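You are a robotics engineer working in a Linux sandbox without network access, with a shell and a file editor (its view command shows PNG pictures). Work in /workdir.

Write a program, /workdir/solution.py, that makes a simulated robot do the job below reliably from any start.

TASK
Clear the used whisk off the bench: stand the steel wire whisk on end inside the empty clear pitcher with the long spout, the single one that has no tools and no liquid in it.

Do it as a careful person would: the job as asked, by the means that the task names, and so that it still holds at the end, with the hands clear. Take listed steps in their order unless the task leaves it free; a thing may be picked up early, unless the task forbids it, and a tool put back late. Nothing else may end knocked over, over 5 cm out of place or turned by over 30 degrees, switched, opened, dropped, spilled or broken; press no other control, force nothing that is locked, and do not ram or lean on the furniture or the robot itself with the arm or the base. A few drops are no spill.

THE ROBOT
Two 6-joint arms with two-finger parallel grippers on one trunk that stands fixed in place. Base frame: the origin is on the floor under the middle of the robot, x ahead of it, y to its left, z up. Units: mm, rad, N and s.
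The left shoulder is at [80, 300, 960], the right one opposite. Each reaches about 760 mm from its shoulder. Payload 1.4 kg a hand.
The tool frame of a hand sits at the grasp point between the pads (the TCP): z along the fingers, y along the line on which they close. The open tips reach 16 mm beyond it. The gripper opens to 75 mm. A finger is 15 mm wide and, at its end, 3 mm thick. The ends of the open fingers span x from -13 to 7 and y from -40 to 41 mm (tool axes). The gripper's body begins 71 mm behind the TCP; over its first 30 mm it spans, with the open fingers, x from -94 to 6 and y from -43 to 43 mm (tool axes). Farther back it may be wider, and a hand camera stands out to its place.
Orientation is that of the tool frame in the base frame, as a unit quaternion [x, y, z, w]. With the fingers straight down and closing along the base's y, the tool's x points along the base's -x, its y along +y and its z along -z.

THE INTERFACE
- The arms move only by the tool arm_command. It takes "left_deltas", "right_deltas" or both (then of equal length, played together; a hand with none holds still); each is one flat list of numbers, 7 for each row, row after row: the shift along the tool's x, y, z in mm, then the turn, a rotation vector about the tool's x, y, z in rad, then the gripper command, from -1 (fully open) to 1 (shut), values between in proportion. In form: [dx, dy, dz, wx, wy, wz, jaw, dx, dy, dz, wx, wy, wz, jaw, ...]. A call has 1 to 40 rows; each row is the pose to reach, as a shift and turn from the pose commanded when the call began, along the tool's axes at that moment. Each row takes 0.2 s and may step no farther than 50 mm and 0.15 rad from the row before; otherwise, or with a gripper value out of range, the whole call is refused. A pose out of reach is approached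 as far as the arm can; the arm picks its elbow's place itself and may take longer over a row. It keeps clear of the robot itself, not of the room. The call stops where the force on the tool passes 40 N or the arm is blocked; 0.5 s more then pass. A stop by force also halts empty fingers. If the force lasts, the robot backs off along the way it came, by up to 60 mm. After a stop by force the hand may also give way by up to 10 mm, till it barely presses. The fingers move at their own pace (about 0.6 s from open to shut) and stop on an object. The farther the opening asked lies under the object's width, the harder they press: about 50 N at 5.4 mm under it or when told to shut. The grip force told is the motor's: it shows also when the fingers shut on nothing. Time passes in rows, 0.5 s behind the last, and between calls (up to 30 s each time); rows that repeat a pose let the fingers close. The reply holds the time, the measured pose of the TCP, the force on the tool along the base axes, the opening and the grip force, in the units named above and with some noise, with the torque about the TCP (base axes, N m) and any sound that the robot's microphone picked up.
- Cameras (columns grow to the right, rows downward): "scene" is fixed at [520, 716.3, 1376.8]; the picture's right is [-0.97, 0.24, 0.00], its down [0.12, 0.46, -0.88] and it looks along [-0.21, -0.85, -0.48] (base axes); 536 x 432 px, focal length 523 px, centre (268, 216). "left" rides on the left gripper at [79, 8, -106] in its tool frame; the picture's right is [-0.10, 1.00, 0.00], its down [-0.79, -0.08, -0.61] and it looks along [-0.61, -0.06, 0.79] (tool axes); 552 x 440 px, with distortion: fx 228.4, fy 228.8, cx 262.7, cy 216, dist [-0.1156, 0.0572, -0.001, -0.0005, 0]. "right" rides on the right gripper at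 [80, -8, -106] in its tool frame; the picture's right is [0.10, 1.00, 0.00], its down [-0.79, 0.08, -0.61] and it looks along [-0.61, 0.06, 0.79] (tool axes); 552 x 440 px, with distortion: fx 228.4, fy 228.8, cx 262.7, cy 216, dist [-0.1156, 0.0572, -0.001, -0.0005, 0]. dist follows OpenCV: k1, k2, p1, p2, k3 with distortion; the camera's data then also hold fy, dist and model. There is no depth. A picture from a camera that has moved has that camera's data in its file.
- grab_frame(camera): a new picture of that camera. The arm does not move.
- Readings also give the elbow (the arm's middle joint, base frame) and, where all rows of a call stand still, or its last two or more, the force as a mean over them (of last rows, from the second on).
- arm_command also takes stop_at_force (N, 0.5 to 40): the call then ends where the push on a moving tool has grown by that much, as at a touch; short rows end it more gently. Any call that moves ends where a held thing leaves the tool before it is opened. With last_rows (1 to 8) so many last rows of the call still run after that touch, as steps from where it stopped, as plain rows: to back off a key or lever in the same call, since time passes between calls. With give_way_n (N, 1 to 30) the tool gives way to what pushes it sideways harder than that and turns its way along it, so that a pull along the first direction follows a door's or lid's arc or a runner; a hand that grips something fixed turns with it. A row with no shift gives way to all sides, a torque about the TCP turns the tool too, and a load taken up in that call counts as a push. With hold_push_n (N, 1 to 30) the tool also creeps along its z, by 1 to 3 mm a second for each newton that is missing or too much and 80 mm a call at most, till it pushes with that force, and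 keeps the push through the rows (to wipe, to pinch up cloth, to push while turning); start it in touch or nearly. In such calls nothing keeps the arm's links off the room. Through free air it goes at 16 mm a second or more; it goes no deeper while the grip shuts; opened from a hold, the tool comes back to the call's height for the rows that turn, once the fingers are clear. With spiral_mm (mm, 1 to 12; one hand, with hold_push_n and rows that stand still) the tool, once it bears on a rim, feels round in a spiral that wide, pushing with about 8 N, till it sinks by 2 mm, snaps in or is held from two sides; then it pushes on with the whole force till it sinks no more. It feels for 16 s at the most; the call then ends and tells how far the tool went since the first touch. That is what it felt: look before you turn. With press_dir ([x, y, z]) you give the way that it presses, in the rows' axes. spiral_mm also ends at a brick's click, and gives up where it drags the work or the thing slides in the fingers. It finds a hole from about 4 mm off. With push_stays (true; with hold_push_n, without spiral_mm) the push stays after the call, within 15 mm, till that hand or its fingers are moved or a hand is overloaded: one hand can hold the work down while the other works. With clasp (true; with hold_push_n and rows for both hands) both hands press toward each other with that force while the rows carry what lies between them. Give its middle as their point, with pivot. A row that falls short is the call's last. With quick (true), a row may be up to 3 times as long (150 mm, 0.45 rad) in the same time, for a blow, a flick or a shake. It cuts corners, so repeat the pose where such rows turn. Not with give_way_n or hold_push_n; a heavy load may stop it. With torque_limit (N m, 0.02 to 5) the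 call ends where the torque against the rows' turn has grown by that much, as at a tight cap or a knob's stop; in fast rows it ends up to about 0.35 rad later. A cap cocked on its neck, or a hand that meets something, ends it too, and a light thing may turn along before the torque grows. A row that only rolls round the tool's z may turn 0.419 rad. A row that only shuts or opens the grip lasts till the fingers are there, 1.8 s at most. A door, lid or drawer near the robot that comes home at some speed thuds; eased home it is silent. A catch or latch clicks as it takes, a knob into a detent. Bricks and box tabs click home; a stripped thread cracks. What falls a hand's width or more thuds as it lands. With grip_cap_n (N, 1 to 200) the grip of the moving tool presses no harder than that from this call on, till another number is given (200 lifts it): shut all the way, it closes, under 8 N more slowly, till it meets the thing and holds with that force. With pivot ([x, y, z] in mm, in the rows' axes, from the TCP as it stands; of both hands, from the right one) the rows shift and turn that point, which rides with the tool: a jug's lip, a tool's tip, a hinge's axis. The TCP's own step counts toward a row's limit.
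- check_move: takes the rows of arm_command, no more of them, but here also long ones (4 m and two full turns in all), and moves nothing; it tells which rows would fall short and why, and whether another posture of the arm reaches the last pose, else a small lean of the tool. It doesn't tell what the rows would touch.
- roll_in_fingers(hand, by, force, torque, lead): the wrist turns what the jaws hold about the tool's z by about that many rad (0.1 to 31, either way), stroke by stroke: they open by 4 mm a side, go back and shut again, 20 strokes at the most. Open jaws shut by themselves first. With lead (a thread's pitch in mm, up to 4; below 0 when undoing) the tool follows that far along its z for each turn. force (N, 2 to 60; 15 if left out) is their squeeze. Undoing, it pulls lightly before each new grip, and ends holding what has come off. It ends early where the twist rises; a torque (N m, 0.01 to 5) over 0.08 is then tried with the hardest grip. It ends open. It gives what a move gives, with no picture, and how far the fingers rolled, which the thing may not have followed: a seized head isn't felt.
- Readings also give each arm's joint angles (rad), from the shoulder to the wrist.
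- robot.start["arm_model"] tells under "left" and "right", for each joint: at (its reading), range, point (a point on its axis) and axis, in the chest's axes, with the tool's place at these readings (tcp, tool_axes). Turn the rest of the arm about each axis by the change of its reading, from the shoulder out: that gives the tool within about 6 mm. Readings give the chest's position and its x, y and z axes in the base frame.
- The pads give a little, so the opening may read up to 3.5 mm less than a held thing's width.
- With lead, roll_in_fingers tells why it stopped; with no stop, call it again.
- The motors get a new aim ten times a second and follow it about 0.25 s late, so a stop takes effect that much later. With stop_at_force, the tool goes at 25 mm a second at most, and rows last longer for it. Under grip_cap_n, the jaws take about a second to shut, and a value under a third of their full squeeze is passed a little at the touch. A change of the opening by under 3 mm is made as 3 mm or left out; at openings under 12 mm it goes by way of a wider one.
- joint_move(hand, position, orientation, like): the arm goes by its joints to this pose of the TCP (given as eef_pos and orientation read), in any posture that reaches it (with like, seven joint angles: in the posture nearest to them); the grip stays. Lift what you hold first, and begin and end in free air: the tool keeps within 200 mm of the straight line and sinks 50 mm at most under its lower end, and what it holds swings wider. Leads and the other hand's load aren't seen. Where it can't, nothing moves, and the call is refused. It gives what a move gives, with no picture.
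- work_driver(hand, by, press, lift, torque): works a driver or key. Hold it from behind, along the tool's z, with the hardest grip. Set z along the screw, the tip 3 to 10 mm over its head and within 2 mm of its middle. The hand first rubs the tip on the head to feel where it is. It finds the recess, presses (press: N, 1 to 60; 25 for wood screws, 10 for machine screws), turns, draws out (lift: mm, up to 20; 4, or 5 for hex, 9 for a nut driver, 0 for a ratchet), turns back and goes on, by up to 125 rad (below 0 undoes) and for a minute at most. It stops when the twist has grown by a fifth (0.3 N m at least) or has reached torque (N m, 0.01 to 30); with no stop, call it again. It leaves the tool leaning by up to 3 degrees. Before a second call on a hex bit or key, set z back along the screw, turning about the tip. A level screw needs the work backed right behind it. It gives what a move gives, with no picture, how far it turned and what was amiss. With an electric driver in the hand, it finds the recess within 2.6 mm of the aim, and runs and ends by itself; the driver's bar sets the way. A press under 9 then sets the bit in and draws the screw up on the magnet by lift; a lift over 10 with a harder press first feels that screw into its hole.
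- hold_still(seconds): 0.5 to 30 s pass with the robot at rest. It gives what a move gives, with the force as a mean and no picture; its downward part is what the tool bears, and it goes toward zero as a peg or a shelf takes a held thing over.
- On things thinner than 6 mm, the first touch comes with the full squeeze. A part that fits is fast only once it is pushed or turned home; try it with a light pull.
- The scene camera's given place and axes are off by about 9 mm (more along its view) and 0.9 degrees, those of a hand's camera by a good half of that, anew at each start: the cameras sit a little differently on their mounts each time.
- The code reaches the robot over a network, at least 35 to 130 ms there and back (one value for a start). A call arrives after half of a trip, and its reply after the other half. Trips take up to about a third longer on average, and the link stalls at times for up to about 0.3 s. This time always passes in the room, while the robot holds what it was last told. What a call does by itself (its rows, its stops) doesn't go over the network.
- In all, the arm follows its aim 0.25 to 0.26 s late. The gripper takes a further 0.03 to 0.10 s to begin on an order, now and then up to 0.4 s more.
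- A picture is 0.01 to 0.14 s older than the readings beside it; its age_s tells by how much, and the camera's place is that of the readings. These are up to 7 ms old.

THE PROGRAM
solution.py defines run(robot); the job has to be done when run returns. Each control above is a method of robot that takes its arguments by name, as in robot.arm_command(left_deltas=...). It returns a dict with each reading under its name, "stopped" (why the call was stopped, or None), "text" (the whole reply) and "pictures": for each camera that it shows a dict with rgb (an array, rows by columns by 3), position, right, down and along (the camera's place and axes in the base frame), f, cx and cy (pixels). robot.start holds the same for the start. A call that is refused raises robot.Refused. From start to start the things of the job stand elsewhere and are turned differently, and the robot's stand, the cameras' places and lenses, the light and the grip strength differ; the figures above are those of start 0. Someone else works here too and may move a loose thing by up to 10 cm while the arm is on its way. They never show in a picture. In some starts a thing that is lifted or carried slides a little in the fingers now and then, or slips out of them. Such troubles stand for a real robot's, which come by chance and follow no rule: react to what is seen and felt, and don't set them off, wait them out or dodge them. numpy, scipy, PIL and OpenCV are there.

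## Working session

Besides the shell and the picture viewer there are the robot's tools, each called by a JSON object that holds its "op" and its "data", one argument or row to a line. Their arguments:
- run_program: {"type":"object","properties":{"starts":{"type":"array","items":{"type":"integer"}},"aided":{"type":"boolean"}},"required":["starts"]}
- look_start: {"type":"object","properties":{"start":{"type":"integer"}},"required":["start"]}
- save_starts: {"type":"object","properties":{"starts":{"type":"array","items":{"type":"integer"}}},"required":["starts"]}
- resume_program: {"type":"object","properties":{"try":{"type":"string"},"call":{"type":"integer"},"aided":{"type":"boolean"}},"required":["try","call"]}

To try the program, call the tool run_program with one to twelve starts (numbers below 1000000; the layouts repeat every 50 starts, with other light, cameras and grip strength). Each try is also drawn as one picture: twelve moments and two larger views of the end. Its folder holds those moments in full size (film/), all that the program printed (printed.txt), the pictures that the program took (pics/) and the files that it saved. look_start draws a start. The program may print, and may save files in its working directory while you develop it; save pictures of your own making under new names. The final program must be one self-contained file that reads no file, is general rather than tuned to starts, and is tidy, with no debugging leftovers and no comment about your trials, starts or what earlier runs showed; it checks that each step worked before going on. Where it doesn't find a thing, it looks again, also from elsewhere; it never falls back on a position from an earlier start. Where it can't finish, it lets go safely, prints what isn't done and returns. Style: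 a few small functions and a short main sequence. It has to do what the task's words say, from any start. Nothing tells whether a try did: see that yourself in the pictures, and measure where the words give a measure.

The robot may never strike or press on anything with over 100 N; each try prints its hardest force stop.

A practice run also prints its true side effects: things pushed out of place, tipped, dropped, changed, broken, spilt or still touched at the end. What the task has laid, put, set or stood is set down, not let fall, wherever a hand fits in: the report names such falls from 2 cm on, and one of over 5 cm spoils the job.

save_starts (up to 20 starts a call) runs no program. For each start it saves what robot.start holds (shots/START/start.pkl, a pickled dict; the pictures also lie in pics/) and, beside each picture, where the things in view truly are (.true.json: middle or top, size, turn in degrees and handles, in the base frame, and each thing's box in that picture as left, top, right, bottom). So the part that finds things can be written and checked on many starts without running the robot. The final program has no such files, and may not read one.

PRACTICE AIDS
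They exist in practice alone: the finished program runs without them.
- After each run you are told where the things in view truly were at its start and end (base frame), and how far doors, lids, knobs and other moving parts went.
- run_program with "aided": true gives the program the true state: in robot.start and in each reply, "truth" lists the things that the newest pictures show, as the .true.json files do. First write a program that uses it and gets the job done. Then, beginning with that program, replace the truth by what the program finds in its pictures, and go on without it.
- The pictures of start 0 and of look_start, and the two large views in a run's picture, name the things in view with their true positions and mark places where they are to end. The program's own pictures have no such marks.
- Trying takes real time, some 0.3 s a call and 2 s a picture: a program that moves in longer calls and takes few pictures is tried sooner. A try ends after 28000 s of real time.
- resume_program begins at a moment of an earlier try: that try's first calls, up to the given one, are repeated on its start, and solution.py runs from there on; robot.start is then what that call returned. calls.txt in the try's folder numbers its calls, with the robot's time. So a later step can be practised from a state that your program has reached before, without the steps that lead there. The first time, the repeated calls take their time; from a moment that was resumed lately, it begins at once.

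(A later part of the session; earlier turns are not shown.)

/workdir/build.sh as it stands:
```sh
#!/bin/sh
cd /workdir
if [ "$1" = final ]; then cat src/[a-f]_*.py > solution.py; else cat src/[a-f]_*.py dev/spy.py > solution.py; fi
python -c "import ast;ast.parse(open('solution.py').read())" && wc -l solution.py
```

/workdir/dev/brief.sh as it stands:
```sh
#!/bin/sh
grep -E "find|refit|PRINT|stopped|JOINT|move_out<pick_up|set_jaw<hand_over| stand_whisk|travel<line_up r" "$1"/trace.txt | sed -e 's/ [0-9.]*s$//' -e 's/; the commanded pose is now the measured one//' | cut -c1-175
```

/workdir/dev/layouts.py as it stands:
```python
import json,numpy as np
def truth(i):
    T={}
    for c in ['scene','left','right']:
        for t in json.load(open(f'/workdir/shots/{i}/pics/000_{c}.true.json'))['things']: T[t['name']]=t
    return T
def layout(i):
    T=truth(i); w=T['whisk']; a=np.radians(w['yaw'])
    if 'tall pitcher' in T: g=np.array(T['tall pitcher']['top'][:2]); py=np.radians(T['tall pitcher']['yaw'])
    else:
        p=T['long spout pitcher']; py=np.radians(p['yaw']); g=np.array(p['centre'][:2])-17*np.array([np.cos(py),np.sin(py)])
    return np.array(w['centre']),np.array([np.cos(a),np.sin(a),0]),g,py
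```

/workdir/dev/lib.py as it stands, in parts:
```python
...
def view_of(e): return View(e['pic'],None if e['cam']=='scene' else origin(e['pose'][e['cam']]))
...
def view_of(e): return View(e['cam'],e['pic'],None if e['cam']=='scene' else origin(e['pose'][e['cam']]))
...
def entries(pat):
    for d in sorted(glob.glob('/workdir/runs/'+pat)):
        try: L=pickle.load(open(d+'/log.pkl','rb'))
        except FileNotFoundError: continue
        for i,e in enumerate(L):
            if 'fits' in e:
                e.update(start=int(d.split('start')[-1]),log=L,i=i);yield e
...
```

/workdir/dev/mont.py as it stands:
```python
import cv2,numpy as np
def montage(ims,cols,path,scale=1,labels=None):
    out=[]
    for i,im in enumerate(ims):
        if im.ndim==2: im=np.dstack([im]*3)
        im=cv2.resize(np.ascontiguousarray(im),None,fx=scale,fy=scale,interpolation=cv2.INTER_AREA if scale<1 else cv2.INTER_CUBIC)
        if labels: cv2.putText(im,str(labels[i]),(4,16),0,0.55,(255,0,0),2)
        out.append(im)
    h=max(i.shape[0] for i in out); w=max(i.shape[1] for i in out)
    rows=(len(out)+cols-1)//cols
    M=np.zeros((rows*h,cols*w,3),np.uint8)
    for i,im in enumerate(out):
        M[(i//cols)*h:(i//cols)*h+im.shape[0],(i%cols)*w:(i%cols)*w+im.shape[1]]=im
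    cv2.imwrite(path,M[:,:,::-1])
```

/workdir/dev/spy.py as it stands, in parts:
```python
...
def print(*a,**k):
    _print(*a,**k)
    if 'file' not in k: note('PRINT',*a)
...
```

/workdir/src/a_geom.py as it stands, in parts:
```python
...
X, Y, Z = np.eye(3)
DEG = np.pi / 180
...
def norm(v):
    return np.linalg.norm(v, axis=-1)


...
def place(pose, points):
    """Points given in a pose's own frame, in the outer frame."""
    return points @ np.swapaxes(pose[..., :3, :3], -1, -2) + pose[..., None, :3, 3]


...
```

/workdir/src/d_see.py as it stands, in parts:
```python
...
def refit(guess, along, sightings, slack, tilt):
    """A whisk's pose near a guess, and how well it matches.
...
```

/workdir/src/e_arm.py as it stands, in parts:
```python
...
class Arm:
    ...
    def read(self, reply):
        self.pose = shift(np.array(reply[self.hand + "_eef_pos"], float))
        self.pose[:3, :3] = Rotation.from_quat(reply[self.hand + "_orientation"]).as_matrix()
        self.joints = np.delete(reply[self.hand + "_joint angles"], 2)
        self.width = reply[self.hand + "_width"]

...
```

```bash
cd /workdir && ./build.sh && ls runs | tail -5
```

```text
1004 solution.py
011_start26
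011_start27
011_start28
011_start29
011_start30
```

{"op": "run_program", "data": {
  "starts": [31,32,33,34,35,36],
  "aided": true
}}

```text
start 31: the program ran to its end; ended at 115 s after 86 calls; force stops 0; side effects: none; picture: runs/012_start31/film.png
truly, at the start (base frame, mm): whisk middle [402.0, 105.0, 912.0], turned -79.0 degrees; tall pitcher top [560.0, -50.0, 904.0], turned 0.0 degrees; colour cup middle [650.0, -560.0, 939.0], turned -90.0 degrees; long spout pitcher middle [577.0, -50.0, 974.0], turned 0.0 degrees
truly, at the end (base frame, mm): whisk middle [518.0, -73.0, 1015.0], turned -151.0 degrees; tall pitcher top [560.0, -49.0, 904.0], turned 1.0 degrees; long spout pitcher middle [577.0, -49.0, 974.0], turned 1.0 degrees
truly, parts that move: scoop release wire turns from 0 (shut) to 2 (open) degrees: -0 at the start, -0 to -0 on the way, -0 at the end; blender button slides from 0 (shut) to 2 (open) mm: -0 at the start, -0 to -0 on the way, -0 at the end
The whisk stands in the pitcher.

start 32: the program ran to its end; ended at 99 s after 83 calls; force stops 0; side effects: none; picture: runs/012_start32/film.png
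truly, at the start (base frame, mm): whisk middle [560.0, 103.0, 912.0], turned -87.0 degrees; tall pitcher top [523.0, -233.0, 904.0], turned -144.0 degrees; long spout pitcher middle [509.0, -243.0, 974.0], turned -144.0 degrees; colour cup middle [650.0, -610.0, 939.0], turned -90.0 degrees
truly, at the end (base frame, mm): whisk middle [571.0, -240.0, 1016.0], turned 4.0 degrees; tall pitcher top [523.0, -233.0, 904.0], turned -144.0 degrees; long spout pitcher middle [509.0, -243.0, 974.0], turned -144.0 degrees
truly, parts that move: scoop release wire turns from 0 (shut) to 2 (open) degrees: -0 at the start, -0 to -0 on the way, -0 at the end; blender button slides from 0 (shut) to 2 (open) mm: -0 at the start, -0 to -0 on the way, -0 at the end; thermometer button slides from 0 (shut) to 2 (open) mm: -0 at the start, -0 to -0 on the way, -0 at the end
The whisk stands in the pitcher.

start 33: the program ran to its end; ended at 100 s after 75 calls; force stops 0; side effects: none; picture: runs/012_start33/film.png
truly, at the start (base frame, mm): whisk middle [478.0, 211.0, 912.0], turned 105.0 degrees; tall pitcher top [461.0, -97.0, 904.0], turned 169.0 degrees; long spout pitcher middle [444.0, -94.0, 974.0], turned 169.0 degrees; colour cup middle [650.0, -560.0, 939.0], turned -90.0 degrees
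truly, at the end (base frame, mm): whisk middle [520.0, -107.0, 1014.0], turned -13.0 degrees; tall pitcher top [473.0, -99.0, 904.0], turned 170.0 degrees; long spout pitcher middle [456.0, -96.0, 974.0], turned 170.0 degrees
truly, parts that move: scoop release wire turns from 0 (shut) to 2 (open) degrees: -0 at the start, -0 to -0 on the way, -0 at the end
The whisk stands in the pitcher.

start 34: the program ran to its end; ended at 119 s after 90 calls; force stops 0; side effects: none; picture: runs/012_start34/film.png
truly, at the start (base frame, mm): whisk middle [483.0, 216.0, 912.0], turned 161.0 degrees; tall pitcher top [516.0, -76.0, 904.0], turned -53.0 degrees; long spout pitcher middle [526.0, -90.0, 974.0], turned -53.0 degrees; colour cup middle [700.0, -510.0, 939.0], turned -90.0 degrees
truly, at the end (base frame, mm): whisk middle [485.0, -46.0, 1013.0], turned 156.0 degrees; tall pitcher top [516.0, -76.0, 904.0], turned -53.0 degrees; long spout pitcher middle [526.0, -90.0, 974.0], turned -53.0 degrees
The whisk stands in the pitcher.

start 35: the program ran to its end; ended at 104 s after 77 calls; force stops 0; side effects: none; picture: runs/012_start35/film.png
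truly, at the start (base frame, mm): whisk middle [463.0, 27.0, 912.0], turned 94.0 degrees; tall pitcher top [560.0, -250.0, 904.0], turned 0.0 degrees; batter jug middle [465.0, 620.0, 980.0], turned -70.0 degrees; long spout pitcher middle [577.0, -250.0, 974.0], turned 0.0 degrees; infrared thermometer middle [710.0, 390.0, 916.0], turned -78.0 degrees
truly, at the end (base frame, mm): whisk middle [516.0, -267.0, 1014.0], turned -160.0 degrees; tall pitcher top [560.0, -250.0, 904.0], turned 0.0 degrees; long spout pitcher middle [577.0, -250.0, 974.0], turned 0.0 degrees; batter jug middle [465.0, 620.0, 980.0], turned -70.0 degrees
truly, parts that move: blender button slides from 0 (shut) to 2 (open) mm: -0 at the start, -0 to -0 on the way, -0 at the end
The whisk stands in the pitcher.

start 36: the program ran to its end; ended at 101 s after 75 calls; force stops 0; side effects: none; picture: runs/012_start36/film.png
truly, at the start (base frame, mm): whisk middle [521.0, 316.0, 912.0], turned 138.0 degrees; tall pitcher top [476.0, -100.0, 904.0], turned -107.0 degrees; long spout pitcher middle [471.0, -116.0, 974.0], turned -107.0 degrees
truly, at the end (base frame, mm): whisk middle [491.0, -52.0, 1017.0], turned 81.0 degrees; tall pitcher top [476.0, -100.0, 904.0], turned -108.0 degrees; long spout pitcher middle [471.0, -116.0, 974.0], turned -108.0 degrees
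truly, parts that move: blender button slides from 0 (shut) to 2 (open) mm: -0 at the start, -0 to -0 on the way, -0 at the end
The whisk stands in the pitcher.
```

View /workdir/runs/012_start33/film.png

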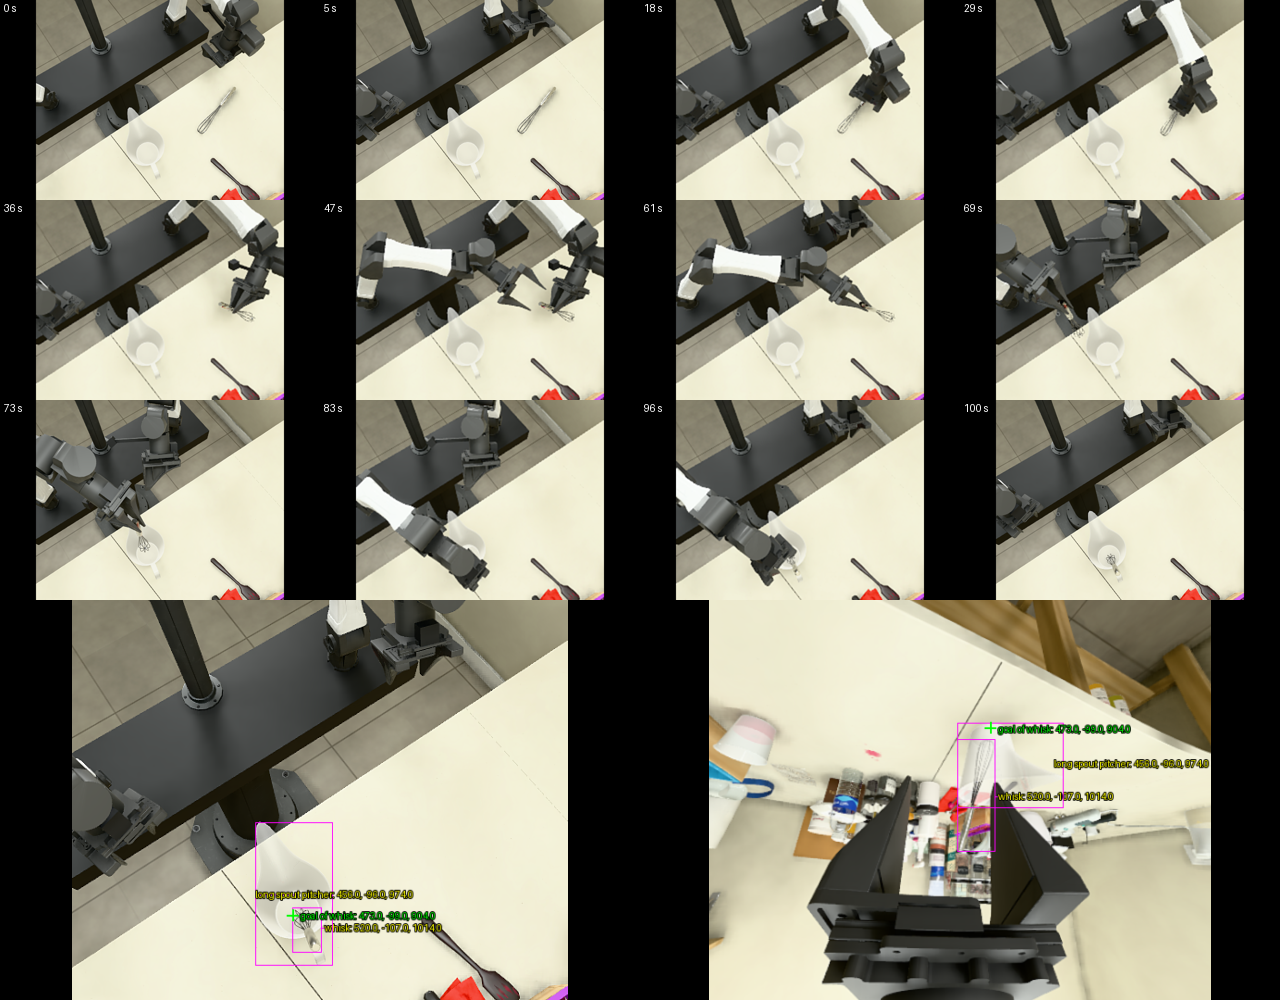

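```bash
cd /workdir && for s in 31 33 34; do echo == $s; dev/brief.sh runs/012_start$s; done
```

```text
== 31
  find #0 scene pitcher 0.74 err [-1.  1.] 0
  find #0 scene whisk 0.63 err [-0.  1.] -176
  find #1 left whisk 0.75 err [  1. -17.] -2
  find #2 right whisk 0.78 err [12. -7.] -1
  find #3 left whisk 0.72 err [  6. -14.] -2
  refit aim_at_handle handle_match [4] 0.44 [0.45] shift [-1. -7.  2.] tilt [ 4. -2.]
29.2 move_out<pick_up l [396.  73. 976.] F [-3.  0. -4.] w 13.5  ([387.0, 117.0, 971.0], -79.0) [ -1.   0. -10.] [560. -50.]
  find #5 scene pitcher 0.71 err [-1.  1.] 0
  refit sight_handle handle_match [6] 0.62 [0.63] shift [ -7.  -3. -10.] tilt [ 1. -3.]
  refit sight_handle handle_match [6, 7] 0.77 [0.39 0.45] shift [  1. -37. -18.] tilt [-1.  1.]
  refit sight_handle handle_match [6, 7, 8] 0.80 [0.32 0.44 0.08] shift [  1. -28. -12.] tilt [-1.  5.]
51.1 set_jaw<hand_over r [ 588.  215. 1137.] F [-6. -6.  0.] w 10.5  ([558.0, 221.0, 1055.0], -78.0)  [560. -50.]
  find #9 scene pitcher 0.73 err [-2.  1.] 0
63.6 travel<line_up r [ 477.  -89. 1294.] F [6. 3. 7.] w 10.5  ([443.0, -104.0, 1217.0], 47.0) [-5. 35. 13.] [560. -50.]
  find #12 left pitcher 0.61 err [-7. -5.] -4
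  find #13 scene pitcher 0.72 err [-2.  1.] 0
  refit sight_head head_match [12, 13] 1.20 [0.61 0.63] shift [-5. 24. 14.] tilt [ 1. -5.]
  find #14 scene pitcher 0.72 err [-2.  1.] 0
77.8 travel<line_up r [ 500.  -70. 1284.] F [6. 4. 6.] w 10.5  ([471.0, -87.0, 1205.0], -167.0) [ 1.  6. -1.] [560. -50.]
  find #17 left pitcher 0.60 err [-10.   4.] -4
  find #18 scene pitcher 0.72 err [-2.  1.] 0
  refit sight_head head_match [17, 18] 1.60 [0.96 0.65] shift [-0.  7. -4.] tilt [ 0. -0.]
look #19 left stand_whisk [ 510.  252. 1222.]
  find #19 left pitcher 0.64 err [-10.   5.] -6
look #20 scene stand_whisk [1128.  163. 1331.]
  find #20 scene pitcher 0.66 err [-1.  1.] 0
102.6 stand_whisk r [ 536.  -51. 1100.] F [-2.  0.  0.] w 10.5  ([526.0, -65.0, 1017.0], -157.0) [ 1. -0.  4.] [560. -50.]
  find #21 scene pitcher 0.66 err [-1.  1.] 0
PRINT The whisk stands in the pitcher.
== 33
  find #0 scene pitcher 0.56 err [-11.  -7.] 0
  find #0 scene whisk 0.84 err [-3. -2.] 0
  find #1 left whisk 0.63 err [ 8. -8.] 5
  find #2 right whisk 0.68 err [ 13. -27.] -4
  find #3 left whisk 0.71 err [  3. -11.] 5
  refit aim_at_handle near_match [4] 0.49 [0.51] shift [-1. -9. -6.] tilt [ 4. -2.]
30.0 move_out<pick_up l [462. 248. 993.] F [-4. -0. -3.] w 13.1  ([475.0, 213.0, 985.0], 111.0) [-3. -1.  1.] [461. -97.]
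  find #5 scene pitcher 0.58 err [-12.  -7.] 0
  refit sight_handle handle_match [6] 0.51 [0.54] shift [22.  5. 18.] tilt [2. 1.]
  refit sight_handle handle_match [6, 7] 0.87 [0.4 0.5] shift [22. -4. 16.] tilt [1. 2.]
  refit sight_handle handle_match [6, 7, 8] 1.14 [0.45 0.27 0.46] shift [22. -1. 17.] tilt [1. 1.]
51.8 set_jaw<hand_over r [ 513.  149. 1157.] F [-3. -4. -1.] w 13.9  ([546.0, 199.0, 1072.0], -121.0)  [461. -97.]
  find #9 scene pitcher 0.56 err [-8. -8.] 0
65.1 travel<line_up r [ 381. -138. 1298.] F [2. 2. 5.] w 13.9  ([388.0, -140.0, 1199.0], 170.0) [ -5.   0. -12.] [461. -97.]
  find #12 left pitcher 0.35 err [-4. -5.] 0
  find #13 scene pitcher 0.40 err [-6. -8.] 47
  refit sight_head head_match [12] 0.75 [0.79] shift [ 11.   8. -16.] tilt [8. 3.]
look #14 left stand_whisk [ 222.  -31. 1235.]
  find #14 left pitcher 0.42 err [-13.  -4.] 2
88.6 stand_whisk r [ 555. -112. 1103.] F [-7. -1. -3.] w 13.9  ([521.0, -107.0, 1014.0], -13.0) [-12.  -3.   5.] [474. -99.]
  find #15 scene pitcher 0.51 err [-14.  -6.] 1
PRINT The whisk stands in the pitcher.
== 34
  find #0 scene pitcher 0.77 err [-10.  -7.] 0
  find #0 scene whisk 0.77 err [-5. -2.] 0
  find #1 left whisk 0.77 err [ 4. -8.] -1
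  find #2 right whisk 0.93 err [-18.   6.] -10
  find #3 left whisk 0.68 err [-12.  -8.] -3
  refit aim_at_handle near_match [4] 0.66 [0.69] shift [  0. -10.  15.] tilt [ 2. -0.]
  refit aim_at_handle near_match [5] 0.62 [0.63] shift [ 3. -1.  1.] tilt [3. 0.]
38.5 move_out<pick_up l [435. 236. 986.] F [-5.  1. -3.] w 13.2  ([474.0, 221.0, 978.0], 161.0) [-2.  1. -4.] [516. -76.]
  find #6 scene pitcher 0.77 err [-12.  -9.] 0
  refit sight_handle handle_match [7] 0.63 [0.65] shift [21. -2.  7.] tilt [0. 3.]
  refit sight_handle handle_match [7, 8] 1.03 [0.53 0.53] shift [ 22. -11.   4.] tilt [0. 3.]
  refit sight_handle handle_match [7, 8, 9] 1.14 [ 0.5  -0.05  0.71] shift [21. -4.  4.] tilt [ 0. -0.]
57.5 set_jaw<hand_over r [ 503.  222. 1114.] F [-3. -4.  0.] w 13.8  ([548.0, 261.0, 1050.0], -141.0)  [516. -76.]
  find #10 scene pitcher 0.75 err [-14. -11.] 0
71.1 travel<line_up r [ 406. -126. 1294.] F [-1. -0. -5.] w 13.8  ([420.0, -122.0, 1214.0], -172.0) [-5. -6.  5.] [516. -76.]
  find #13 left pitcher 0.42 err [18.  1.] -178
  find #14 scene pitcher 0.48 err [-1.  2.] 2
  find #15 scene pitcher 0.48 err [-0.  3.] 2
85.3 travel<line_up r [ 402. -126. 1290.] F [ 1. -2.  0.] w 13.8  ([416.0, -125.0, 1209.0], -178.0) [-6. -6.  4.] [516. -76.]
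  find #18 left pitcher 0.49 err [ 3. 22.] 3
  find #19 scene pitcher 0.44 err [-16. -12.] -14
  refit sight_head head_match [18] 0.93 [0.94] shift [7. 3. 4.] tilt [ 2. -3.]
look #20 left stand_whisk [ 152.   10. 1164.]
  find #20 left pitcher 0.46 err [ 2. 22.] 4
look #21 scene stand_whisk [ 147.   -3. 2182.]
  find #21 scene pitcher 0.39 err [-38. -13.] -123
107.6 stand_whisk r [ 493.  -26. 1097.] F [-2. -1. -2.] w 13.8  ([508.0, -41.0, 1017.0], 129.0) [-11. -12.  -0.] [516. -76.]
  find #22 scene pitcher 0.67 err [-14. -10.] 0
PRINT The whisk stands in the pitcher.
```

```bash
cd /workdir && cat dev/pics.py dev/lib.py && python dev/pics.py 3 1 012_start31:6,7,8 ; grep -E "sight_handle|hand_over" runs/012_start31/trace.txt | cut -c1-200
```

```text
# pics.py RUN ids cols scale   (id 'a-b': difference of a since b; 'ar': raw)
exec(open('/workdir/dev/lib.py').read())
ims=[];lab=[]
for spec in sys.argv[3:]:
    run,ids=spec.split(':');L=load(run)
    for i in ids.split(','):
        if '-' in i:
            a,b=map(int,i.split('-'));im,l=painted(L[a],view_of(L[a]).since(view_of(L[b])).rgb,['refit'])
        elif i[-1]=='r': im,l=L[int(i[:-1])]['pic']['rgb'],''
        else: im,l=painted(L[int(i)])
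        ims.append(im);lab.append(run.split('start')[-1]+' #'+i+l)
montage(ims,int(sys.argv[1]),'/workdir/view/a.png',float(sys.argv[2]),lab)
import sys,glob,pickle,time
sys.path.insert(0,'/workdir/dev')
for f in sorted(glob.glob('/workdir/src/[a-f]_*.py')): exec(compile(open(f).read(),f,'exec'))
from layouts import layout,truth
from mont import montage
np.set_printoptions(precision=3,suppress=True,linewidth=170)
def true_poses(i):
    c,h,g,py=layout(i)
    return whisk_from(c,np.arctan2(h[1],h[0])),shift([*g,BENCH])@turn(Z,py)
def whisk_from(c,yaw):
    return shift([c[0],c[1],912.])@turn(Z,yaw+np.pi)@turn(Y,-np.pi/2-0.042)@shift(-116.5*Z)
def tr(truth,name): return next((t for t in truth or [] if t['name']==name),None)
def t_pitcher(truth):
    g=tr(truth,'tall pitcher')
    if g: return shift([*g['top'][:2],BENCH])@turn(Z,g['yaw']*DEG)
    g=tr(truth,'long spout pitcher')
    return g and shift([*g['centre'][:2],BENCH])@turn(Z,g['yaw']*DEG)@shift(-17*X)
def logs(pat,tags=None,cams=None):
    for d in sorted(glob.glob('/workdir/runs/'+pat)):
        try: L=pickle.load(open(d+'/log.pkl','rb'))
        except FileNotFoundError: continue
        for e in L:
            e['start']=int(d.split('start')[-1]);e['log']=L
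            if (tags is None or e['tag'] in tags.split(',')) and (cams is None or e['cam'][0] in cams): yield e
def view_of(e): return View(e['pic'],None if e['cam']=='scene' else origin(e['pose'][e['cam']]))
def yaw_of(T): return np.degrees(np.arctan2(T[1,0],T[0,0]))
def paint(im,spots,col=(255,0,0)):
    if np.abs(spots).max()<2e4: cv2.polylines(im,[np.round(spots*8).astype(np.int32)],False,col,1,cv2.LINE_AA,3)
def paint_pitcher(im,v,seen,col=(255,0,0)):
    for p in (RIM,FOOT,HOOK): paint(im,v.spots(seen,p),col)
def paint_whisk(im,v,seen,col=(255,0,0),k=1,off=0):
    eye=origin(np.linalg.inv(seen));f=seen@turn(Z,np.arctan2(eye[1],eye[0]))
    for p in (WIRE,HANDLE): paint(im,(v.spots(f,p)-off+0.5)*k-0.5,col)
def t_lying(truth):
    w=tr(truth,'whisk'); return w and shift([*w['centre'][:2],BENCH])@turn(Z,w['yaw']*DEG)
def pick(e,tag,cam): return [x for x in e['log'] if x['tag']==tag and x['cam']==cam][-1]
def load(run): return pickle.load(open(glob.glob('/workdir/runs/'+run)[0]+'/log.pkl','rb'))
def view_of(e): return View(e['cam'],e['pic'],None if e['cam']=='scene' else origin(e['pose'][e['cam']]))
def painted(e,rgb=None,only=None):
    v=View.__new__(View);v.picture=e['pic'];im=np.ascontiguousarray(e['pic']['rgb'] if rgb is None else rgb).astype(np.uint8).copy();lab=''
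    for name,seen,m,g,*_ in e['fits']:
        if only and name not in only: continue
        lab+=' %s%.2f'%(name[0],m)
        if name=='pitcher': paint_pitcher(im,v,seen,(0,160,255))
        elif name=='whisk': paint_whisk(im,v,seen@LYING)
        else: paint_whisk(im,v,seen)
    return im,lab
def entries(pat):
    for d in sorted(glob.glob('/workdir/runs/'+pat)):
        try: L=pickle.load(open(d+'/log.pkl','rb'))
        except FileNotFoundError: continue
        for i,e in enumerate(L):
            if 'fits' in e:
                e.update(start=int(d.split('start')[-1]),log=L,i=i);yield e
def near_truth(v,thing,T,k=3.5):
    yaw=np.arctan2(T[1,0],T[0,0])
    def cost(sharp,x,y,yaw,nod,roll):
        pose,seen=v.on_bench(thing.height,x,y,yaw,nod,roll)
        return 0.004*(nod**2+roll**2)/v.doubt**2-thing.match(v,seen,sharp)
    r,_=search(lambda *p:cost(False,*p),[*around(T,70),(yaw-.25,yaw+.25),(-k*v.doubt,k*v.doubt),(-k*v.doubt,k*v.doubt)],8000,1500,10,np.array([2,2,.1,v.doubt/3,v.doubt/3]))
    f,c=polish(lambda *p:cost(True,*p),r,np.array([12,12,.15,v.doubt,v.doubt]))
    pose,seen=v.on_bench(thing.height,*f)
    return pose,seen,thing.match(v,seen[None],True)[0],f
look #5 scene follow_pitcher<hand_over [1128.  163. 1331.]
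35.1 travel<hand_over l [ 555.  214. 1099.] F [0. 0. 0.] w 13.5  ([557.0, 221.0, 1055.0], -78.0) [-6.  2. -8.] [560. -50.]
39.6 travel<hand_over r [ 513.  128. 1138.] F [-7. -6. -2.] w 72.0  ([557.0, 221.0, 1055.0], -78.0)  [560. -50.]
40.4 go_exactly<move_in<sight_handle<hand_over r [ 520.  124. 1134.] F [-8. -5. -2.] w 72.0  ([558.0, 221.0, 1055.0], -78.0)  [560. -50.]
41.1 go_exactly<move_in<sight_handle<hand_over r [ 525.  125. 1139.] F [-5. -3. -1.] w 72.0  ([558.0, 221.0, 1055.0], -78.0)  [560. -50.]
41.9 go_exactly<move_in<sight_handle<hand_over r [ 525.  125. 1138.] F [-2. -2.  2.] w 72.0  ([558.0, 221.0, 1055.0], -78.0)  [560. -50.]
look #6 right sight_handle<hand_over [ 445.   63. 1052.]
  refit sight_handle handle_match [6] 0.62 [0.63] shift [ -7.  -3. -10.] tilt [ 1. -3.]
43.1 go_exactly<move_in<sight_handle<hand_over r [ 521.  149. 1140.] F [-6. -7. -2.] w 72.0  ([558.0, 221.0, 1055.0], -78.0)  [560. -50.]
43.9 go_exactly<move_in<sight_handle<hand_over r [ 523.  152. 1137.] F [-5. -4. -2.] w 72.0  ([558.0, 221.0, 1055.0], -78.0)  [560. -50.]
look #7 right sight_handle<hand_over [ 443.   85. 1056.]
  refit sight_handle handle_match [6, 7] 0.77 [0.39 0.45] shift [  1. -37. -18.] tilt [-1.  1.]
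45.4 go_exactly<move_in<sight_handle<hand_over r [ 566.  188. 1136.] F [-9. -8. -3.] w 72.0  ([558.0, 221.0, 1055.0], -78.0)  [560. -50.]
46.1 go_exactly<move_in<sight_handle<hand_over r [ 568.  190. 1133.] F [-12. -10.  -3.] w 72.0  ([558.0, 221.0, 1055.0], -78.0)  [560. -50.]
look #8 right sight_handle<hand_over [ 489.  130. 1045.]
  refit sight_handle handle_match [6, 7, 8] 0.80 [0.32 0.44 0.08] shift [  1. -28. -12.] tilt [-1.  5.]
47.6 go_exactly<move_in<hand_over r [ 588.  209. 1146.] F [-11. -12.  -4.] w 72.0  ([558.0, 221.0, 1055.0], -78.0)  [560. -50.]
48.3 go_exactly<move_in<hand_over r [ 587.  212. 1145.] F [-6. -6. -0.] w 72.0  ([558.0, 221.0, 1055.0], -78.0)  [560. -50.]
49.1 go_exactly<move_in<hand_over r [ 589.  213. 1136.] F [-8. -6. -2.] w 72.0  ([558.0, 221.0, 1055.0], -78.0)  [560. -50.]
51.1 set_jaw<hand_over r [ 588.  215. 1137.] F [-6. -6.  0.] w 10.5  ([558.0, 221.0, 1055.0], -78.0)  [560. -50.]
54.8 set_jaw<let_go<hand_over l [ 555.  214. 1100.] F [-2. -2. -1.] w 54.5  ([557.0, 221.0, 1055.0], -78.0)  [560. -50.]
56.0 move_out<let_go<hand_over l [ 519.  272. 1098.] F [ 1.  0. -0.] w 54.5  ([558.0, 221.0, 1055.0], -78.0)  [560. -50.]
```

```bash
cd /workdir && python dev/pics.py 3 1 012_start31:6,7,8,6r,7r,8r
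```

```text
(no output)
```

View /workdir/view/a.png

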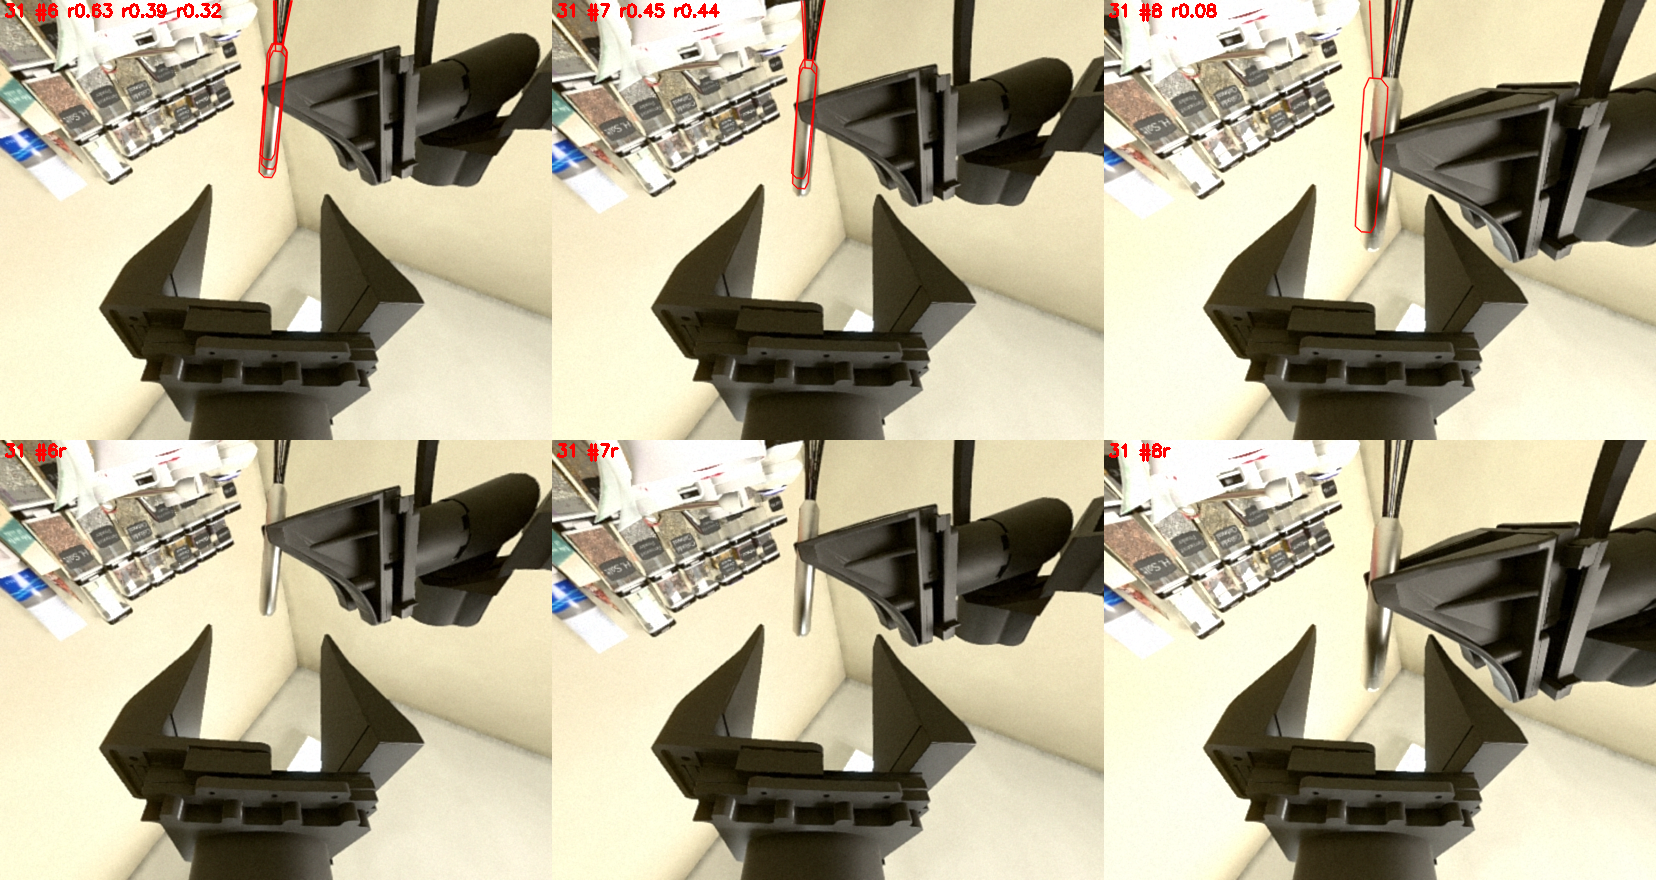

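```bash
cd /workdir && cat > dev/t_h.py <<'EOF'
exec(open('/workdir/dev/lib.py').read())
last=None
for e in entries(sys.argv[1]):
    if not e['tag'].startswith('sight_handle'): continue
    f=[x for x in e['fits'] if x[0]=='refit']
    if not f: continue
    name,guess,along,T,slack,tilt=f[0][4]
    v=view_of(e);W,s=refit(guess,190,[(v.handle_match,inv(v.camera))],16,5*DEG);d=inv(guess)@W
    used=inv(guess)@inv(T)@f[-1][1]
    c=inv(v.camera)
    print(e['start'],e['i'],'%.2f'%s,'cam shift',(place(c@W,206*Z[None])-place(c@guess,206*Z[None]))[0].round(),'shift',(place(d,206*Z[None])[0]-206*Z).round(),'tilt',np.degrees(d[:2,2]).round(),'used',(place(used,206*Z[None])[0]-206*Z).round(),'dist',norm(place(c@W,206*Z[None])[0]).round(),flush=True)
EOF
python dev/t_h.py '012*'; grep -c . runs/011_start20/trace.txt; grep look runs/011_start20/trace.txt
```

```text
31 6 0.62 cam shift [ -6. -11.  -3.] shift [ -7.  -4. -10.] tilt [ 1. -3.] used [  0. -27. -12.] dist 195.0
31 7 0.80 cam shift [ -2. -11.  -4.] shift [ -3.  -2. -11.] tilt [ 2. -4.] used [  0. -27. -12.] dist 181.0
31 8 0.64 cam shift [  0. -11.  -3.] shift [ -0.  -3. -11.] tilt [-0.  1.] used [  0. -27. -12.] dist 135.0
32 7 0.34 cam shift [-15.  10. -10.] shift [ 0. 19.  7.] tilt [-4.  1.] used [-0. 18.  7.] dist 186.0
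32 8 0.35 cam shift [  1.   9. -15.] shift [14. 10.  4.] tilt [1. 4.] used [-0. 18.  7.] dist 178.0
32 9 0.40 cam shift [-12.  -3. -10.] shift [-1. 16. -5.] tilt [-3.  1.] used [-0. 18.  7.] dist 168.0
33 6 0.51 cam shift [19. 22. -5.] shift [22.  6. 18.] tilt [2. 1.] used [22. -1. 17.] dist 192.0
33 7 0.60 cam shift [21. 19. -5.] shift [24.  5. 15.] tilt [1. 0.] used [22. -1. 17.] dist 182.0
33 8 0.67 cam shift [19. 19. -4.] shift [22.  5. 15.] tilt [1. 0.] used [22. -1. 17.] dist 152.0
34 7 0.63 cam shift [20.  9.  1.] shift [21. -2.  7.] tilt [0. 3.] used [21. -4.  4.] dist 199.0
34 8 0.70 cam shift [23.  6. -1.] shift [24. -0.  4.] tilt [-0.  1.] used [21. -4.  4.] dist 181.0
34 9 0.77 cam shift [21.  5.  2.] shift [21. -3.  3.] tilt [0. 4.] used [21. -4.  4.] dist 156.0
35 6 0.59 cam shift [13. 14.  6.] shift [15. -2. 14.] tilt [-3. -4.] used [ 14. -13.  16.] dist 203.0
35 7 0.46 cam shift [17. 13.  8.] shift [17. -6. 14.] tilt [-3. -2.] used [ 14. -13.  16.] dist 185.0
35 8 0.50 cam shift [16. 11.  9.] shift [16. -6. 13.] tilt [-3.  0.] used [ 14. -13.  16.] dist 153.0
36 7 0.33 cam shift [ -5. -22. -13.] shift [ -7.   4. -25.] tilt [-1.  4.] used [ -7.   2. -22.] dist 191.0
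36 8 0.55 cam shift [ -6. -22.  -8.] shift [ -7.   0. -23.] tilt [-0.  2.] used [ -7.   2. -22.] dist 177.0
36 9 0.55 cam shift [ -6. -21.  -7.] shift [ -7.   1. -21.] tilt [-2. -4.] used [ -7.   2. -22.] dist 166.0
95
look #0 scene attempt [ 357.  145. 1826.]
look #1 left attempt [ 171.  290. 1189.]
look #2 right attempt [ 172. -292. 1191.]
16.6 travel<look_near<locate r [ 587. -178. 1177.] F [-7. -0. -5.] w 75.0  ([522.0, 29.0, 912.0], -86.0)  [ 710. -100.]
17.9 set_jaw<look_near<locate r [ 588. -178. 1178.] F [-3.  0. -2.] w 75.0  ([522.0, 29.0, 912.0], -86.0)  [ 710. -100.]
look #3 right look_near<locate [ 488. -140. 1256.]
27.2 travel<park<park<look_near<locate r [ 292. -248. 1141.] F [ 0. -1. -2.] w 75.0  ([522.0, 29.0, 912.0], -86.0)  [ 710. -100.]
29.3 travel<look_near<locate l [ 435.   88. 1116.] F [-3.  1. -2.] w 75.0  ([522.0, 29.0, 912.0], -86.0)  [ 710. -100.]
30.6 set_jaw<look_near<locate l [ 435.   88. 1116.] F [-4.  1. -3.] w 75.0  ([522.0, 29.0, 912.0], -86.0)  [ 710. -100.]
look #4 left look_near<locate [ 321.  142. 1159.]
look #5 left aim_at_handle<pick_up [ 516.  144. 1033.]
look #6 scene hand_over [ 357.  145. 1826.]
look #7 right hand_over [474. 183. 984.]
look #8 scene line_up [ 357.  145. 1826.]
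look #9 left line_up [ 624.  255. 1202.]
look #10 scene line_up [ 357.  145. 1826.]
look #11 left frames_of_pitcher<line_up [ 624.  255. 1203.]
look #12 scene frames_of_pitcher<line_up [ 357.  145. 1826.]
look #13 left frames_of_pitcher<stand_whisk<stand_whisk [ 624.  255. 1203.]
look #14 scene frames_of_pitcher<stand_whisk<stand_whisk [ 357.  145. 1826.]
look #15 left frames_of_pitcher<whisk_stands [ 624.  255. 1203.]
look #16 scene frames_of_pitcher<whisk_stands [ 357.  145. 1826.]
111.2 travel<park<park<look_near<whisk_stands l [ 293.  249. 1141.] F [-2.  2. -3.] w 54.6  ([666.0, -106.0, 1013.0], -176.0)  [ 710. -100.]
114.3 travel<look_near<whisk_stands r [ 441. -119. 1221.] F [-1. -0. -1.] w 54.5  ([666.0, -106.0, 1013.0], -176.0)  [ 710. -100.]
115.5 set_jaw<look_near<whisk_stands r [ 441. -119. 1222.] F [-2. -2. -1.] w 54.5  ([666.0, -106.0, 1013.0], -176.0)  [ 710. -100.]
look #17 right look_near<whisk_stands [ 368. -211. 1282.]
122.2 travel<look_near<whisk_stands r [ 441.  -57. 1267.] F [3. 3. 6.] w 54.5  ([666.0, -106.0, 1013.0], -176.0)  [ 710. -100.]
123.4 set_jaw<look_near<whisk_stands r [ 441.  -57. 1267.] F [4. 2. 2.] w 54.5  ([666.0, -106.0, 1013.0], -176.0)  [ 710. -100.]
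look #18 right look_near<whisk_stands [ 351.   36. 1297.]
look #19 scene whisk_stands [ 357.  145. 1826.]
```

```bash
cd /workdir && python dev/pics.py 3 1 012_start32:7,8,9,7r,8r,9r; dev/brief.sh runs/012_start32
```

```text
  find #0 scene pitcher 0.63 err [ -0. -19.] -2
  find #0 scene whisk 0.79 err [10. 15.] -1
  find #1 left whisk 0.82 err [-21. -21.] 3
  find #2 right whisk 0.76 err [ 22. -15.] -3
  find #3 left whisk 0.79 err [ -2. -27.] 2
  refit aim_at_handle near_match [4] 0.54 [0.64] shift [ 18. -32.   3.] tilt [ 0. -2.]
  refit aim_at_handle near_match [5] 0.58 [0.61] shift [15.  3. -9.] tilt [3. 2.]
37.3 move_out<pick_up l [560.  88. 980.] F [ 8. -1. -0.] w 13.1  ([555.0, 114.0, 972.0], -90.0) [-1.  3.  9.] [ 523. -233.]
  find #6 scene pitcher 0.63 err [  0. -19.] -2
  refit sight_handle handle_match [7] 0.36 [0.38] shift [ 1. 19.  7.] tilt [-3.  2.]
  refit sight_handle handle_match [7, 8] 0.59 [0.38 0.25] shift [ 4. 21.  7.] tilt [-6. -0.]
  refit sight_handle handle_match [7, 8, 9] 0.91 [0.35 0.22 0.36] shift [ 0. 18.  7.] tilt [-3.  2.]
53.4 set_jaw<hand_over r [504. 180. 974.] F [-4. -2.  0.] w 14.2  ([491.0, 263.0, 970.0], -83.0)  [ 523. -233.]
JOINT MOVE
  find #10 scene pitcher 0.63 err [ -0. -18.] -2
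67.8 travel<line_up r [ 426. -232. 1295.] F [-3.  0. -8.] w 14.1  ([434.0, -227.0, 1224.0], -168.0) [ -8. -11.  16.] [ 523. -233.]
  find #13 left pitcher 0.58 err [ 2. -1.] 0
  find #14 scene pitcher 0.65 err [ -0. -18.] -2
  refit sight_head head_match [13, 14] 1.32 [0.57 0.82] shift [ 27. -17.  10.] tilt [6. 4.]
look #15 left stand_whisk [ 322.   -5. 1266.]
  find #15 left pitcher 0.41 err [ 2. -3.] -1
look #16 scene stand_whisk [1050. -555. 1402.]
  find #16 scene pitcher 0.57 err [-7.  3.] -3
90.7 stand_whisk r [ 581. -237. 1087.] F [-6. -2. -3.] w 14.1  ([564.0, -240.0, 1017.0], 6.0) [-32.  13.   3.] [ 523. -233.]
  find #17 scene pitcher 0.58 err [ -1. -17.] -2
PRINT The whisk stands in the pitcher.
```

View /workdir/view/a.png

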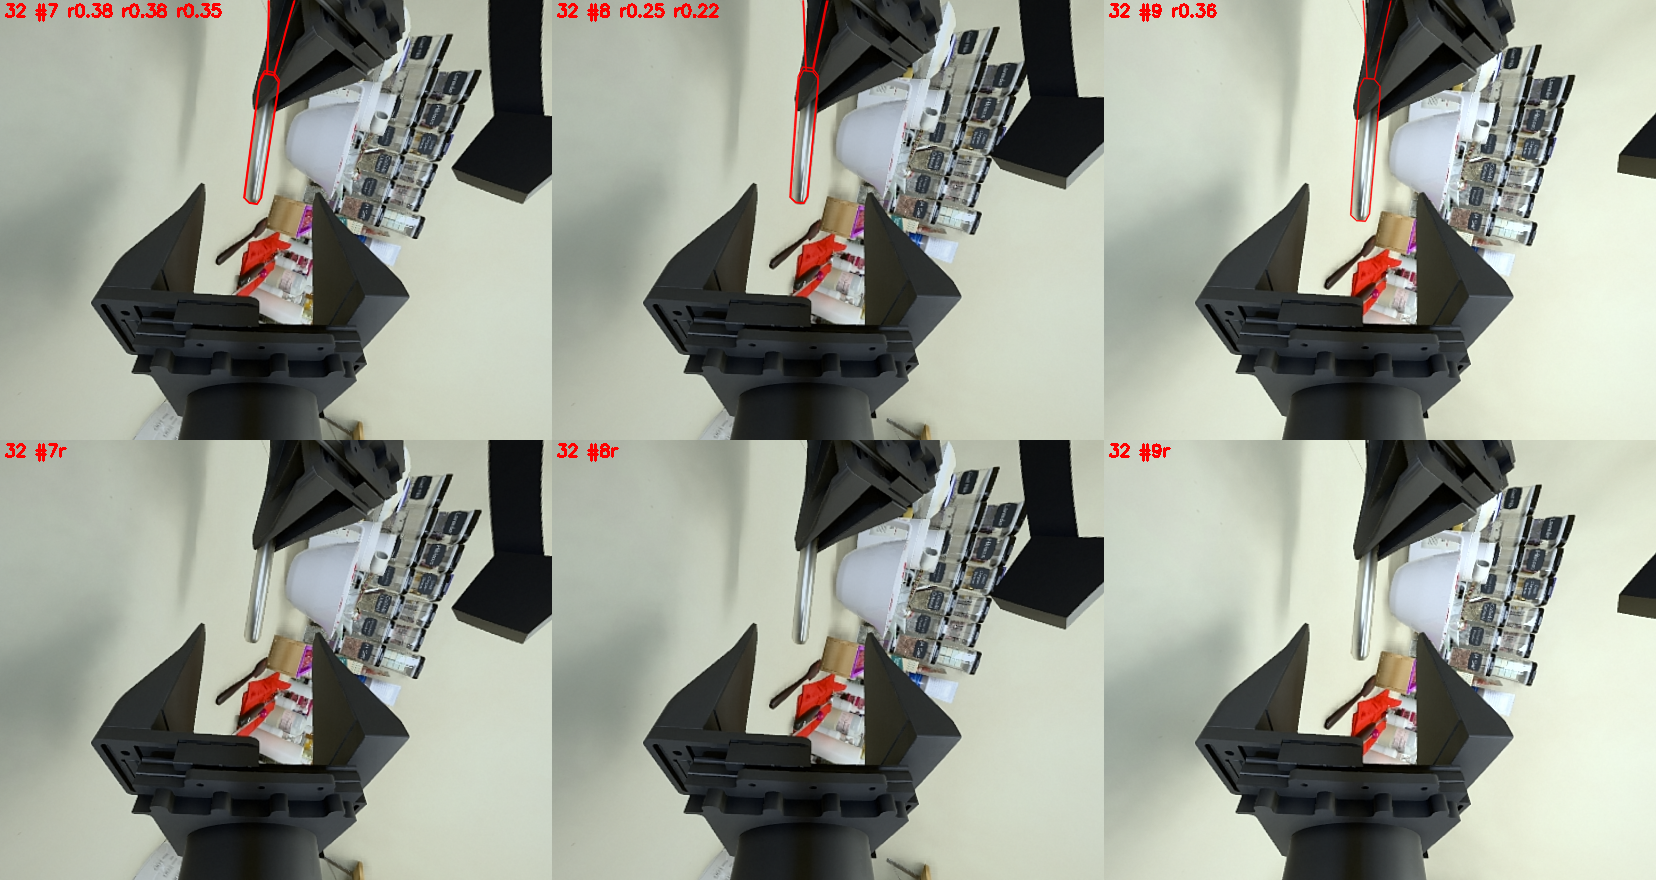

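```bash
cd /workdir && cat runs/012_*/texts.txt | tr '|' '\n' | sed -e 's/[-0-9.]\+/N/g' | sort | uniq -c | sort -rn | head -40; grep -B3 -A3 JOINT runs/012_start32/trace.txt | cut -c1-170; grep -l JOINT runs/012*/trace.txt
```

```text
    371 N clock: N 
    371  right_width: N 
    371  right_orientation: [N, N, N, N] 
    371  right_joint angles: [N, N, N, N, N, N, N] 
    371  right_gripper_force: N 
    371  right_ft_torque: [N, N, N] 
    371  right_elbow: [N, N, N] 
    371  right_eef_pos: [N, N, N] 
    371  right_contact_force: [N, N, N] 
    371  left_width: N 
    371  left_orientation: [N, N, N, N] 
    371  left_joint angles: [N, N, N, N, N, N, N] 
    371  left_gripper_force: N 
    371  left_ft_torque: [N, N, N] 
    371  left_elbow: [N, N, N] 
    371  left_eef_pos: [N, N, N] 
    371  left_contact_force: [N, N, N] 
    371  chest position: [N, N, N] 
    371  chest axes: [[N, N, N], [N, N, N], [N, N, N]]
    212  right joints allow a turn about the tool's z of: [N, N] 
    159  left joints allow a turn about the tool's z of: [N, N] 
     39  right_mean force: [N, N, N] 
     39  left_mean force: [N, N, N] 
      4  left hand out of reach, approached as far as the arm can: row N (row N: joint N at its end (N is at the shoulder); short by N mm and N rad) 
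      1  right hand out of reach, approached as far as the arm can: row N (row N: the arm can't take that pose from this posture; short by N mm and N rad) 
56.4 set_jaw<let_go<hand_over l [496. 239. 984.] F [ 3.  0. -0.] w 55.1  ([491.0, 262.0, 967.0], -83.0)  [ 523. -233.]
57.5 move_out<let_go<hand_over l [ 460.  266. 1036.] F [-4. -2. -4.] w 55.1  ([491.0, 262.0, 967.0], -83.0)  [ 523. -233.]
61.9 travel<park<park<line_up l [ 244.  254. 1118.] F [ 1.  1. -0.] w 55.1  ([491.0, 262.0, 967.0], -83.0)  [ 523. -233.]
JOINT MOVE
look #10 scene follow_pitcher<line_up [1050. -555. 1402.]
  find #10 scene pitcher 0.63 err [ -0. -18.] -2 0.4s
  search plan_insert 0.08 [ 3.38 -1.14  0.03]
runs/012_start32/trace.txt
```

```bash
cd /workdir && for d in runs/012_*; do grep "out of reach" $d/texts.txt | while read t rest; do echo "$d $t $(echo "$rest" | tr '|' '\n' | grep 'out of reach')"; grep -E "^$(printf %.1f $t) " $d/trace.txt | cut -c1-150; done; done; grep -E "search plan_pass" runs/012_*/trace.txt; grep -E "^5[3-9]|^6[0-2]" runs/012_start32/texts.txt | tr '|' '\n' | grep -E "clock|left_joint|left_eef|reach"
```

```text
runs/012_start32 20.4  left hand out of reach, approached as far as the arm can: row 2 (row 2: joint 4 at its end (1 is at the shoulder); short by 17.0 mm and 0.017 rad) 
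20.4 go_exactly<aim_at_handle<pick_up l [551.  80. 989.] F [-10.   1.  -3.] w 60.0  ([560.0, 103.0, 912.0], -87.0)  [ 523. -233.]
runs/012_start32 21.2  left hand out of reach, approached as far as the arm can: row 1 (row 1: joint 4 at its end (1 is at the shoulder); short by 8.0 mm and 0.0 rad) 
21.2 go_exactly<aim_at_handle<pick_up l [559.  82. 981.] F [ 7. -2.  0.] w 60.0  ([560.0, 103.0, 912.0], -87.0)  [ 523. -233.]
runs/012_start32 22.1  left hand out of reach, approached as far as the arm can: row 1 (row 1: joint 4 at its end (1 is at the shoulder); short by 6.0 mm and 0.0 rad) 
22.1 go_exactly<aim_at_handle<pick_up l [565.  81. 991.] F [-9.  2. -2.] w 60.0  ([560.0, 103.0, 912.0], -87.0)  [ 523. -233.]
runs/012_start32 24.3  left hand out of reach, approached as far as the arm can: row 2 (row 2: joint 4 at its end (1 is at the shoulder); short by 18.0 mm and 0.0 rad) 
24.3 go_exactly<aim_at_handle<pick_up l [551.  88. 994.] F [-11.   1.  -4.] w 60.0  ([560.0, 103.0, 912.0], -87.0)  [ 523. -233.]
runs/012_start33 80.5  right hand out of reach, approached as far as the arm can: row 1 (row 1: the arm can't take that pose from this posture; short by 6.0 mm and 0.0 rad) 
80.5 go_exactly<move_in<stand_whisk r [ 554. -113. 1141.] F [-2. -1. -2.] w 13.9  ([517.0, -108.0, 1048.0], -11.0) [-11.  -4.   1.] [465. -99.]
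runs/012_start31/trace.txt:  search plan_pass 2.11 [ 556.08  215.18 1101.06   -0.96    1.57    0.18    1.77    0.17]
runs/012_start32/trace.txt:  search plan_pass 0.95 [ 539.32  240.   1003.2    -0.62    2.46   -2.32    0.68    0.33]
runs/012_start33/trace.txt:  search plan_pass 1.95 [ 530.74  177.99 1109.61   -1.      2.16   -2.5     1.36    0.45]
runs/012_start34/trace.txt:  search plan_pass 1.57 [ 527.6   239.78 1070.6    -1.08    2.03   -2.32    1.43    0.47]
runs/012_start35/trace.txt:  search plan_pass 1.38 [ 539.59  224.6  1052.75   -0.58    2.54   -2.21    1.36    0.18]
runs/012_start36/trace.txt:  search plan_pass 1.34 [ 532.68  238.58 1039.59   -0.59    2.58   -2.05    1.29    0.21]
53.4 clock: 53.4 
 left_eef_pos: [495.7, 239.6, 981.0] 
 left_joint angles: [-0.117, 0.202, 0.0, 1.857, 0.555, 1.129, 1.7] 
56.4 clock: 56.4 
 left_eef_pos: [496.0, 238.9, 983.8] 
 left_joint angles: [-0.115, 0.194, 0.0, 1.864, 0.541, 1.127, 1.698] 
57.5 clock: 57.5 
 left_eef_pos: [460.2, 265.5, 1035.8] 
 left_joint angles: [-0.211, 0.063, 0.0, 1.799, 0.787, 1.077, 1.604] 
61.9 clock: 61.9 
 left_eef_pos: [243.9, 254.2, 1117.9] 
 left_joint angles: [0.218, -0.49, 0.0, 1.658, 1.407, 1.531, -0.037] 
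```

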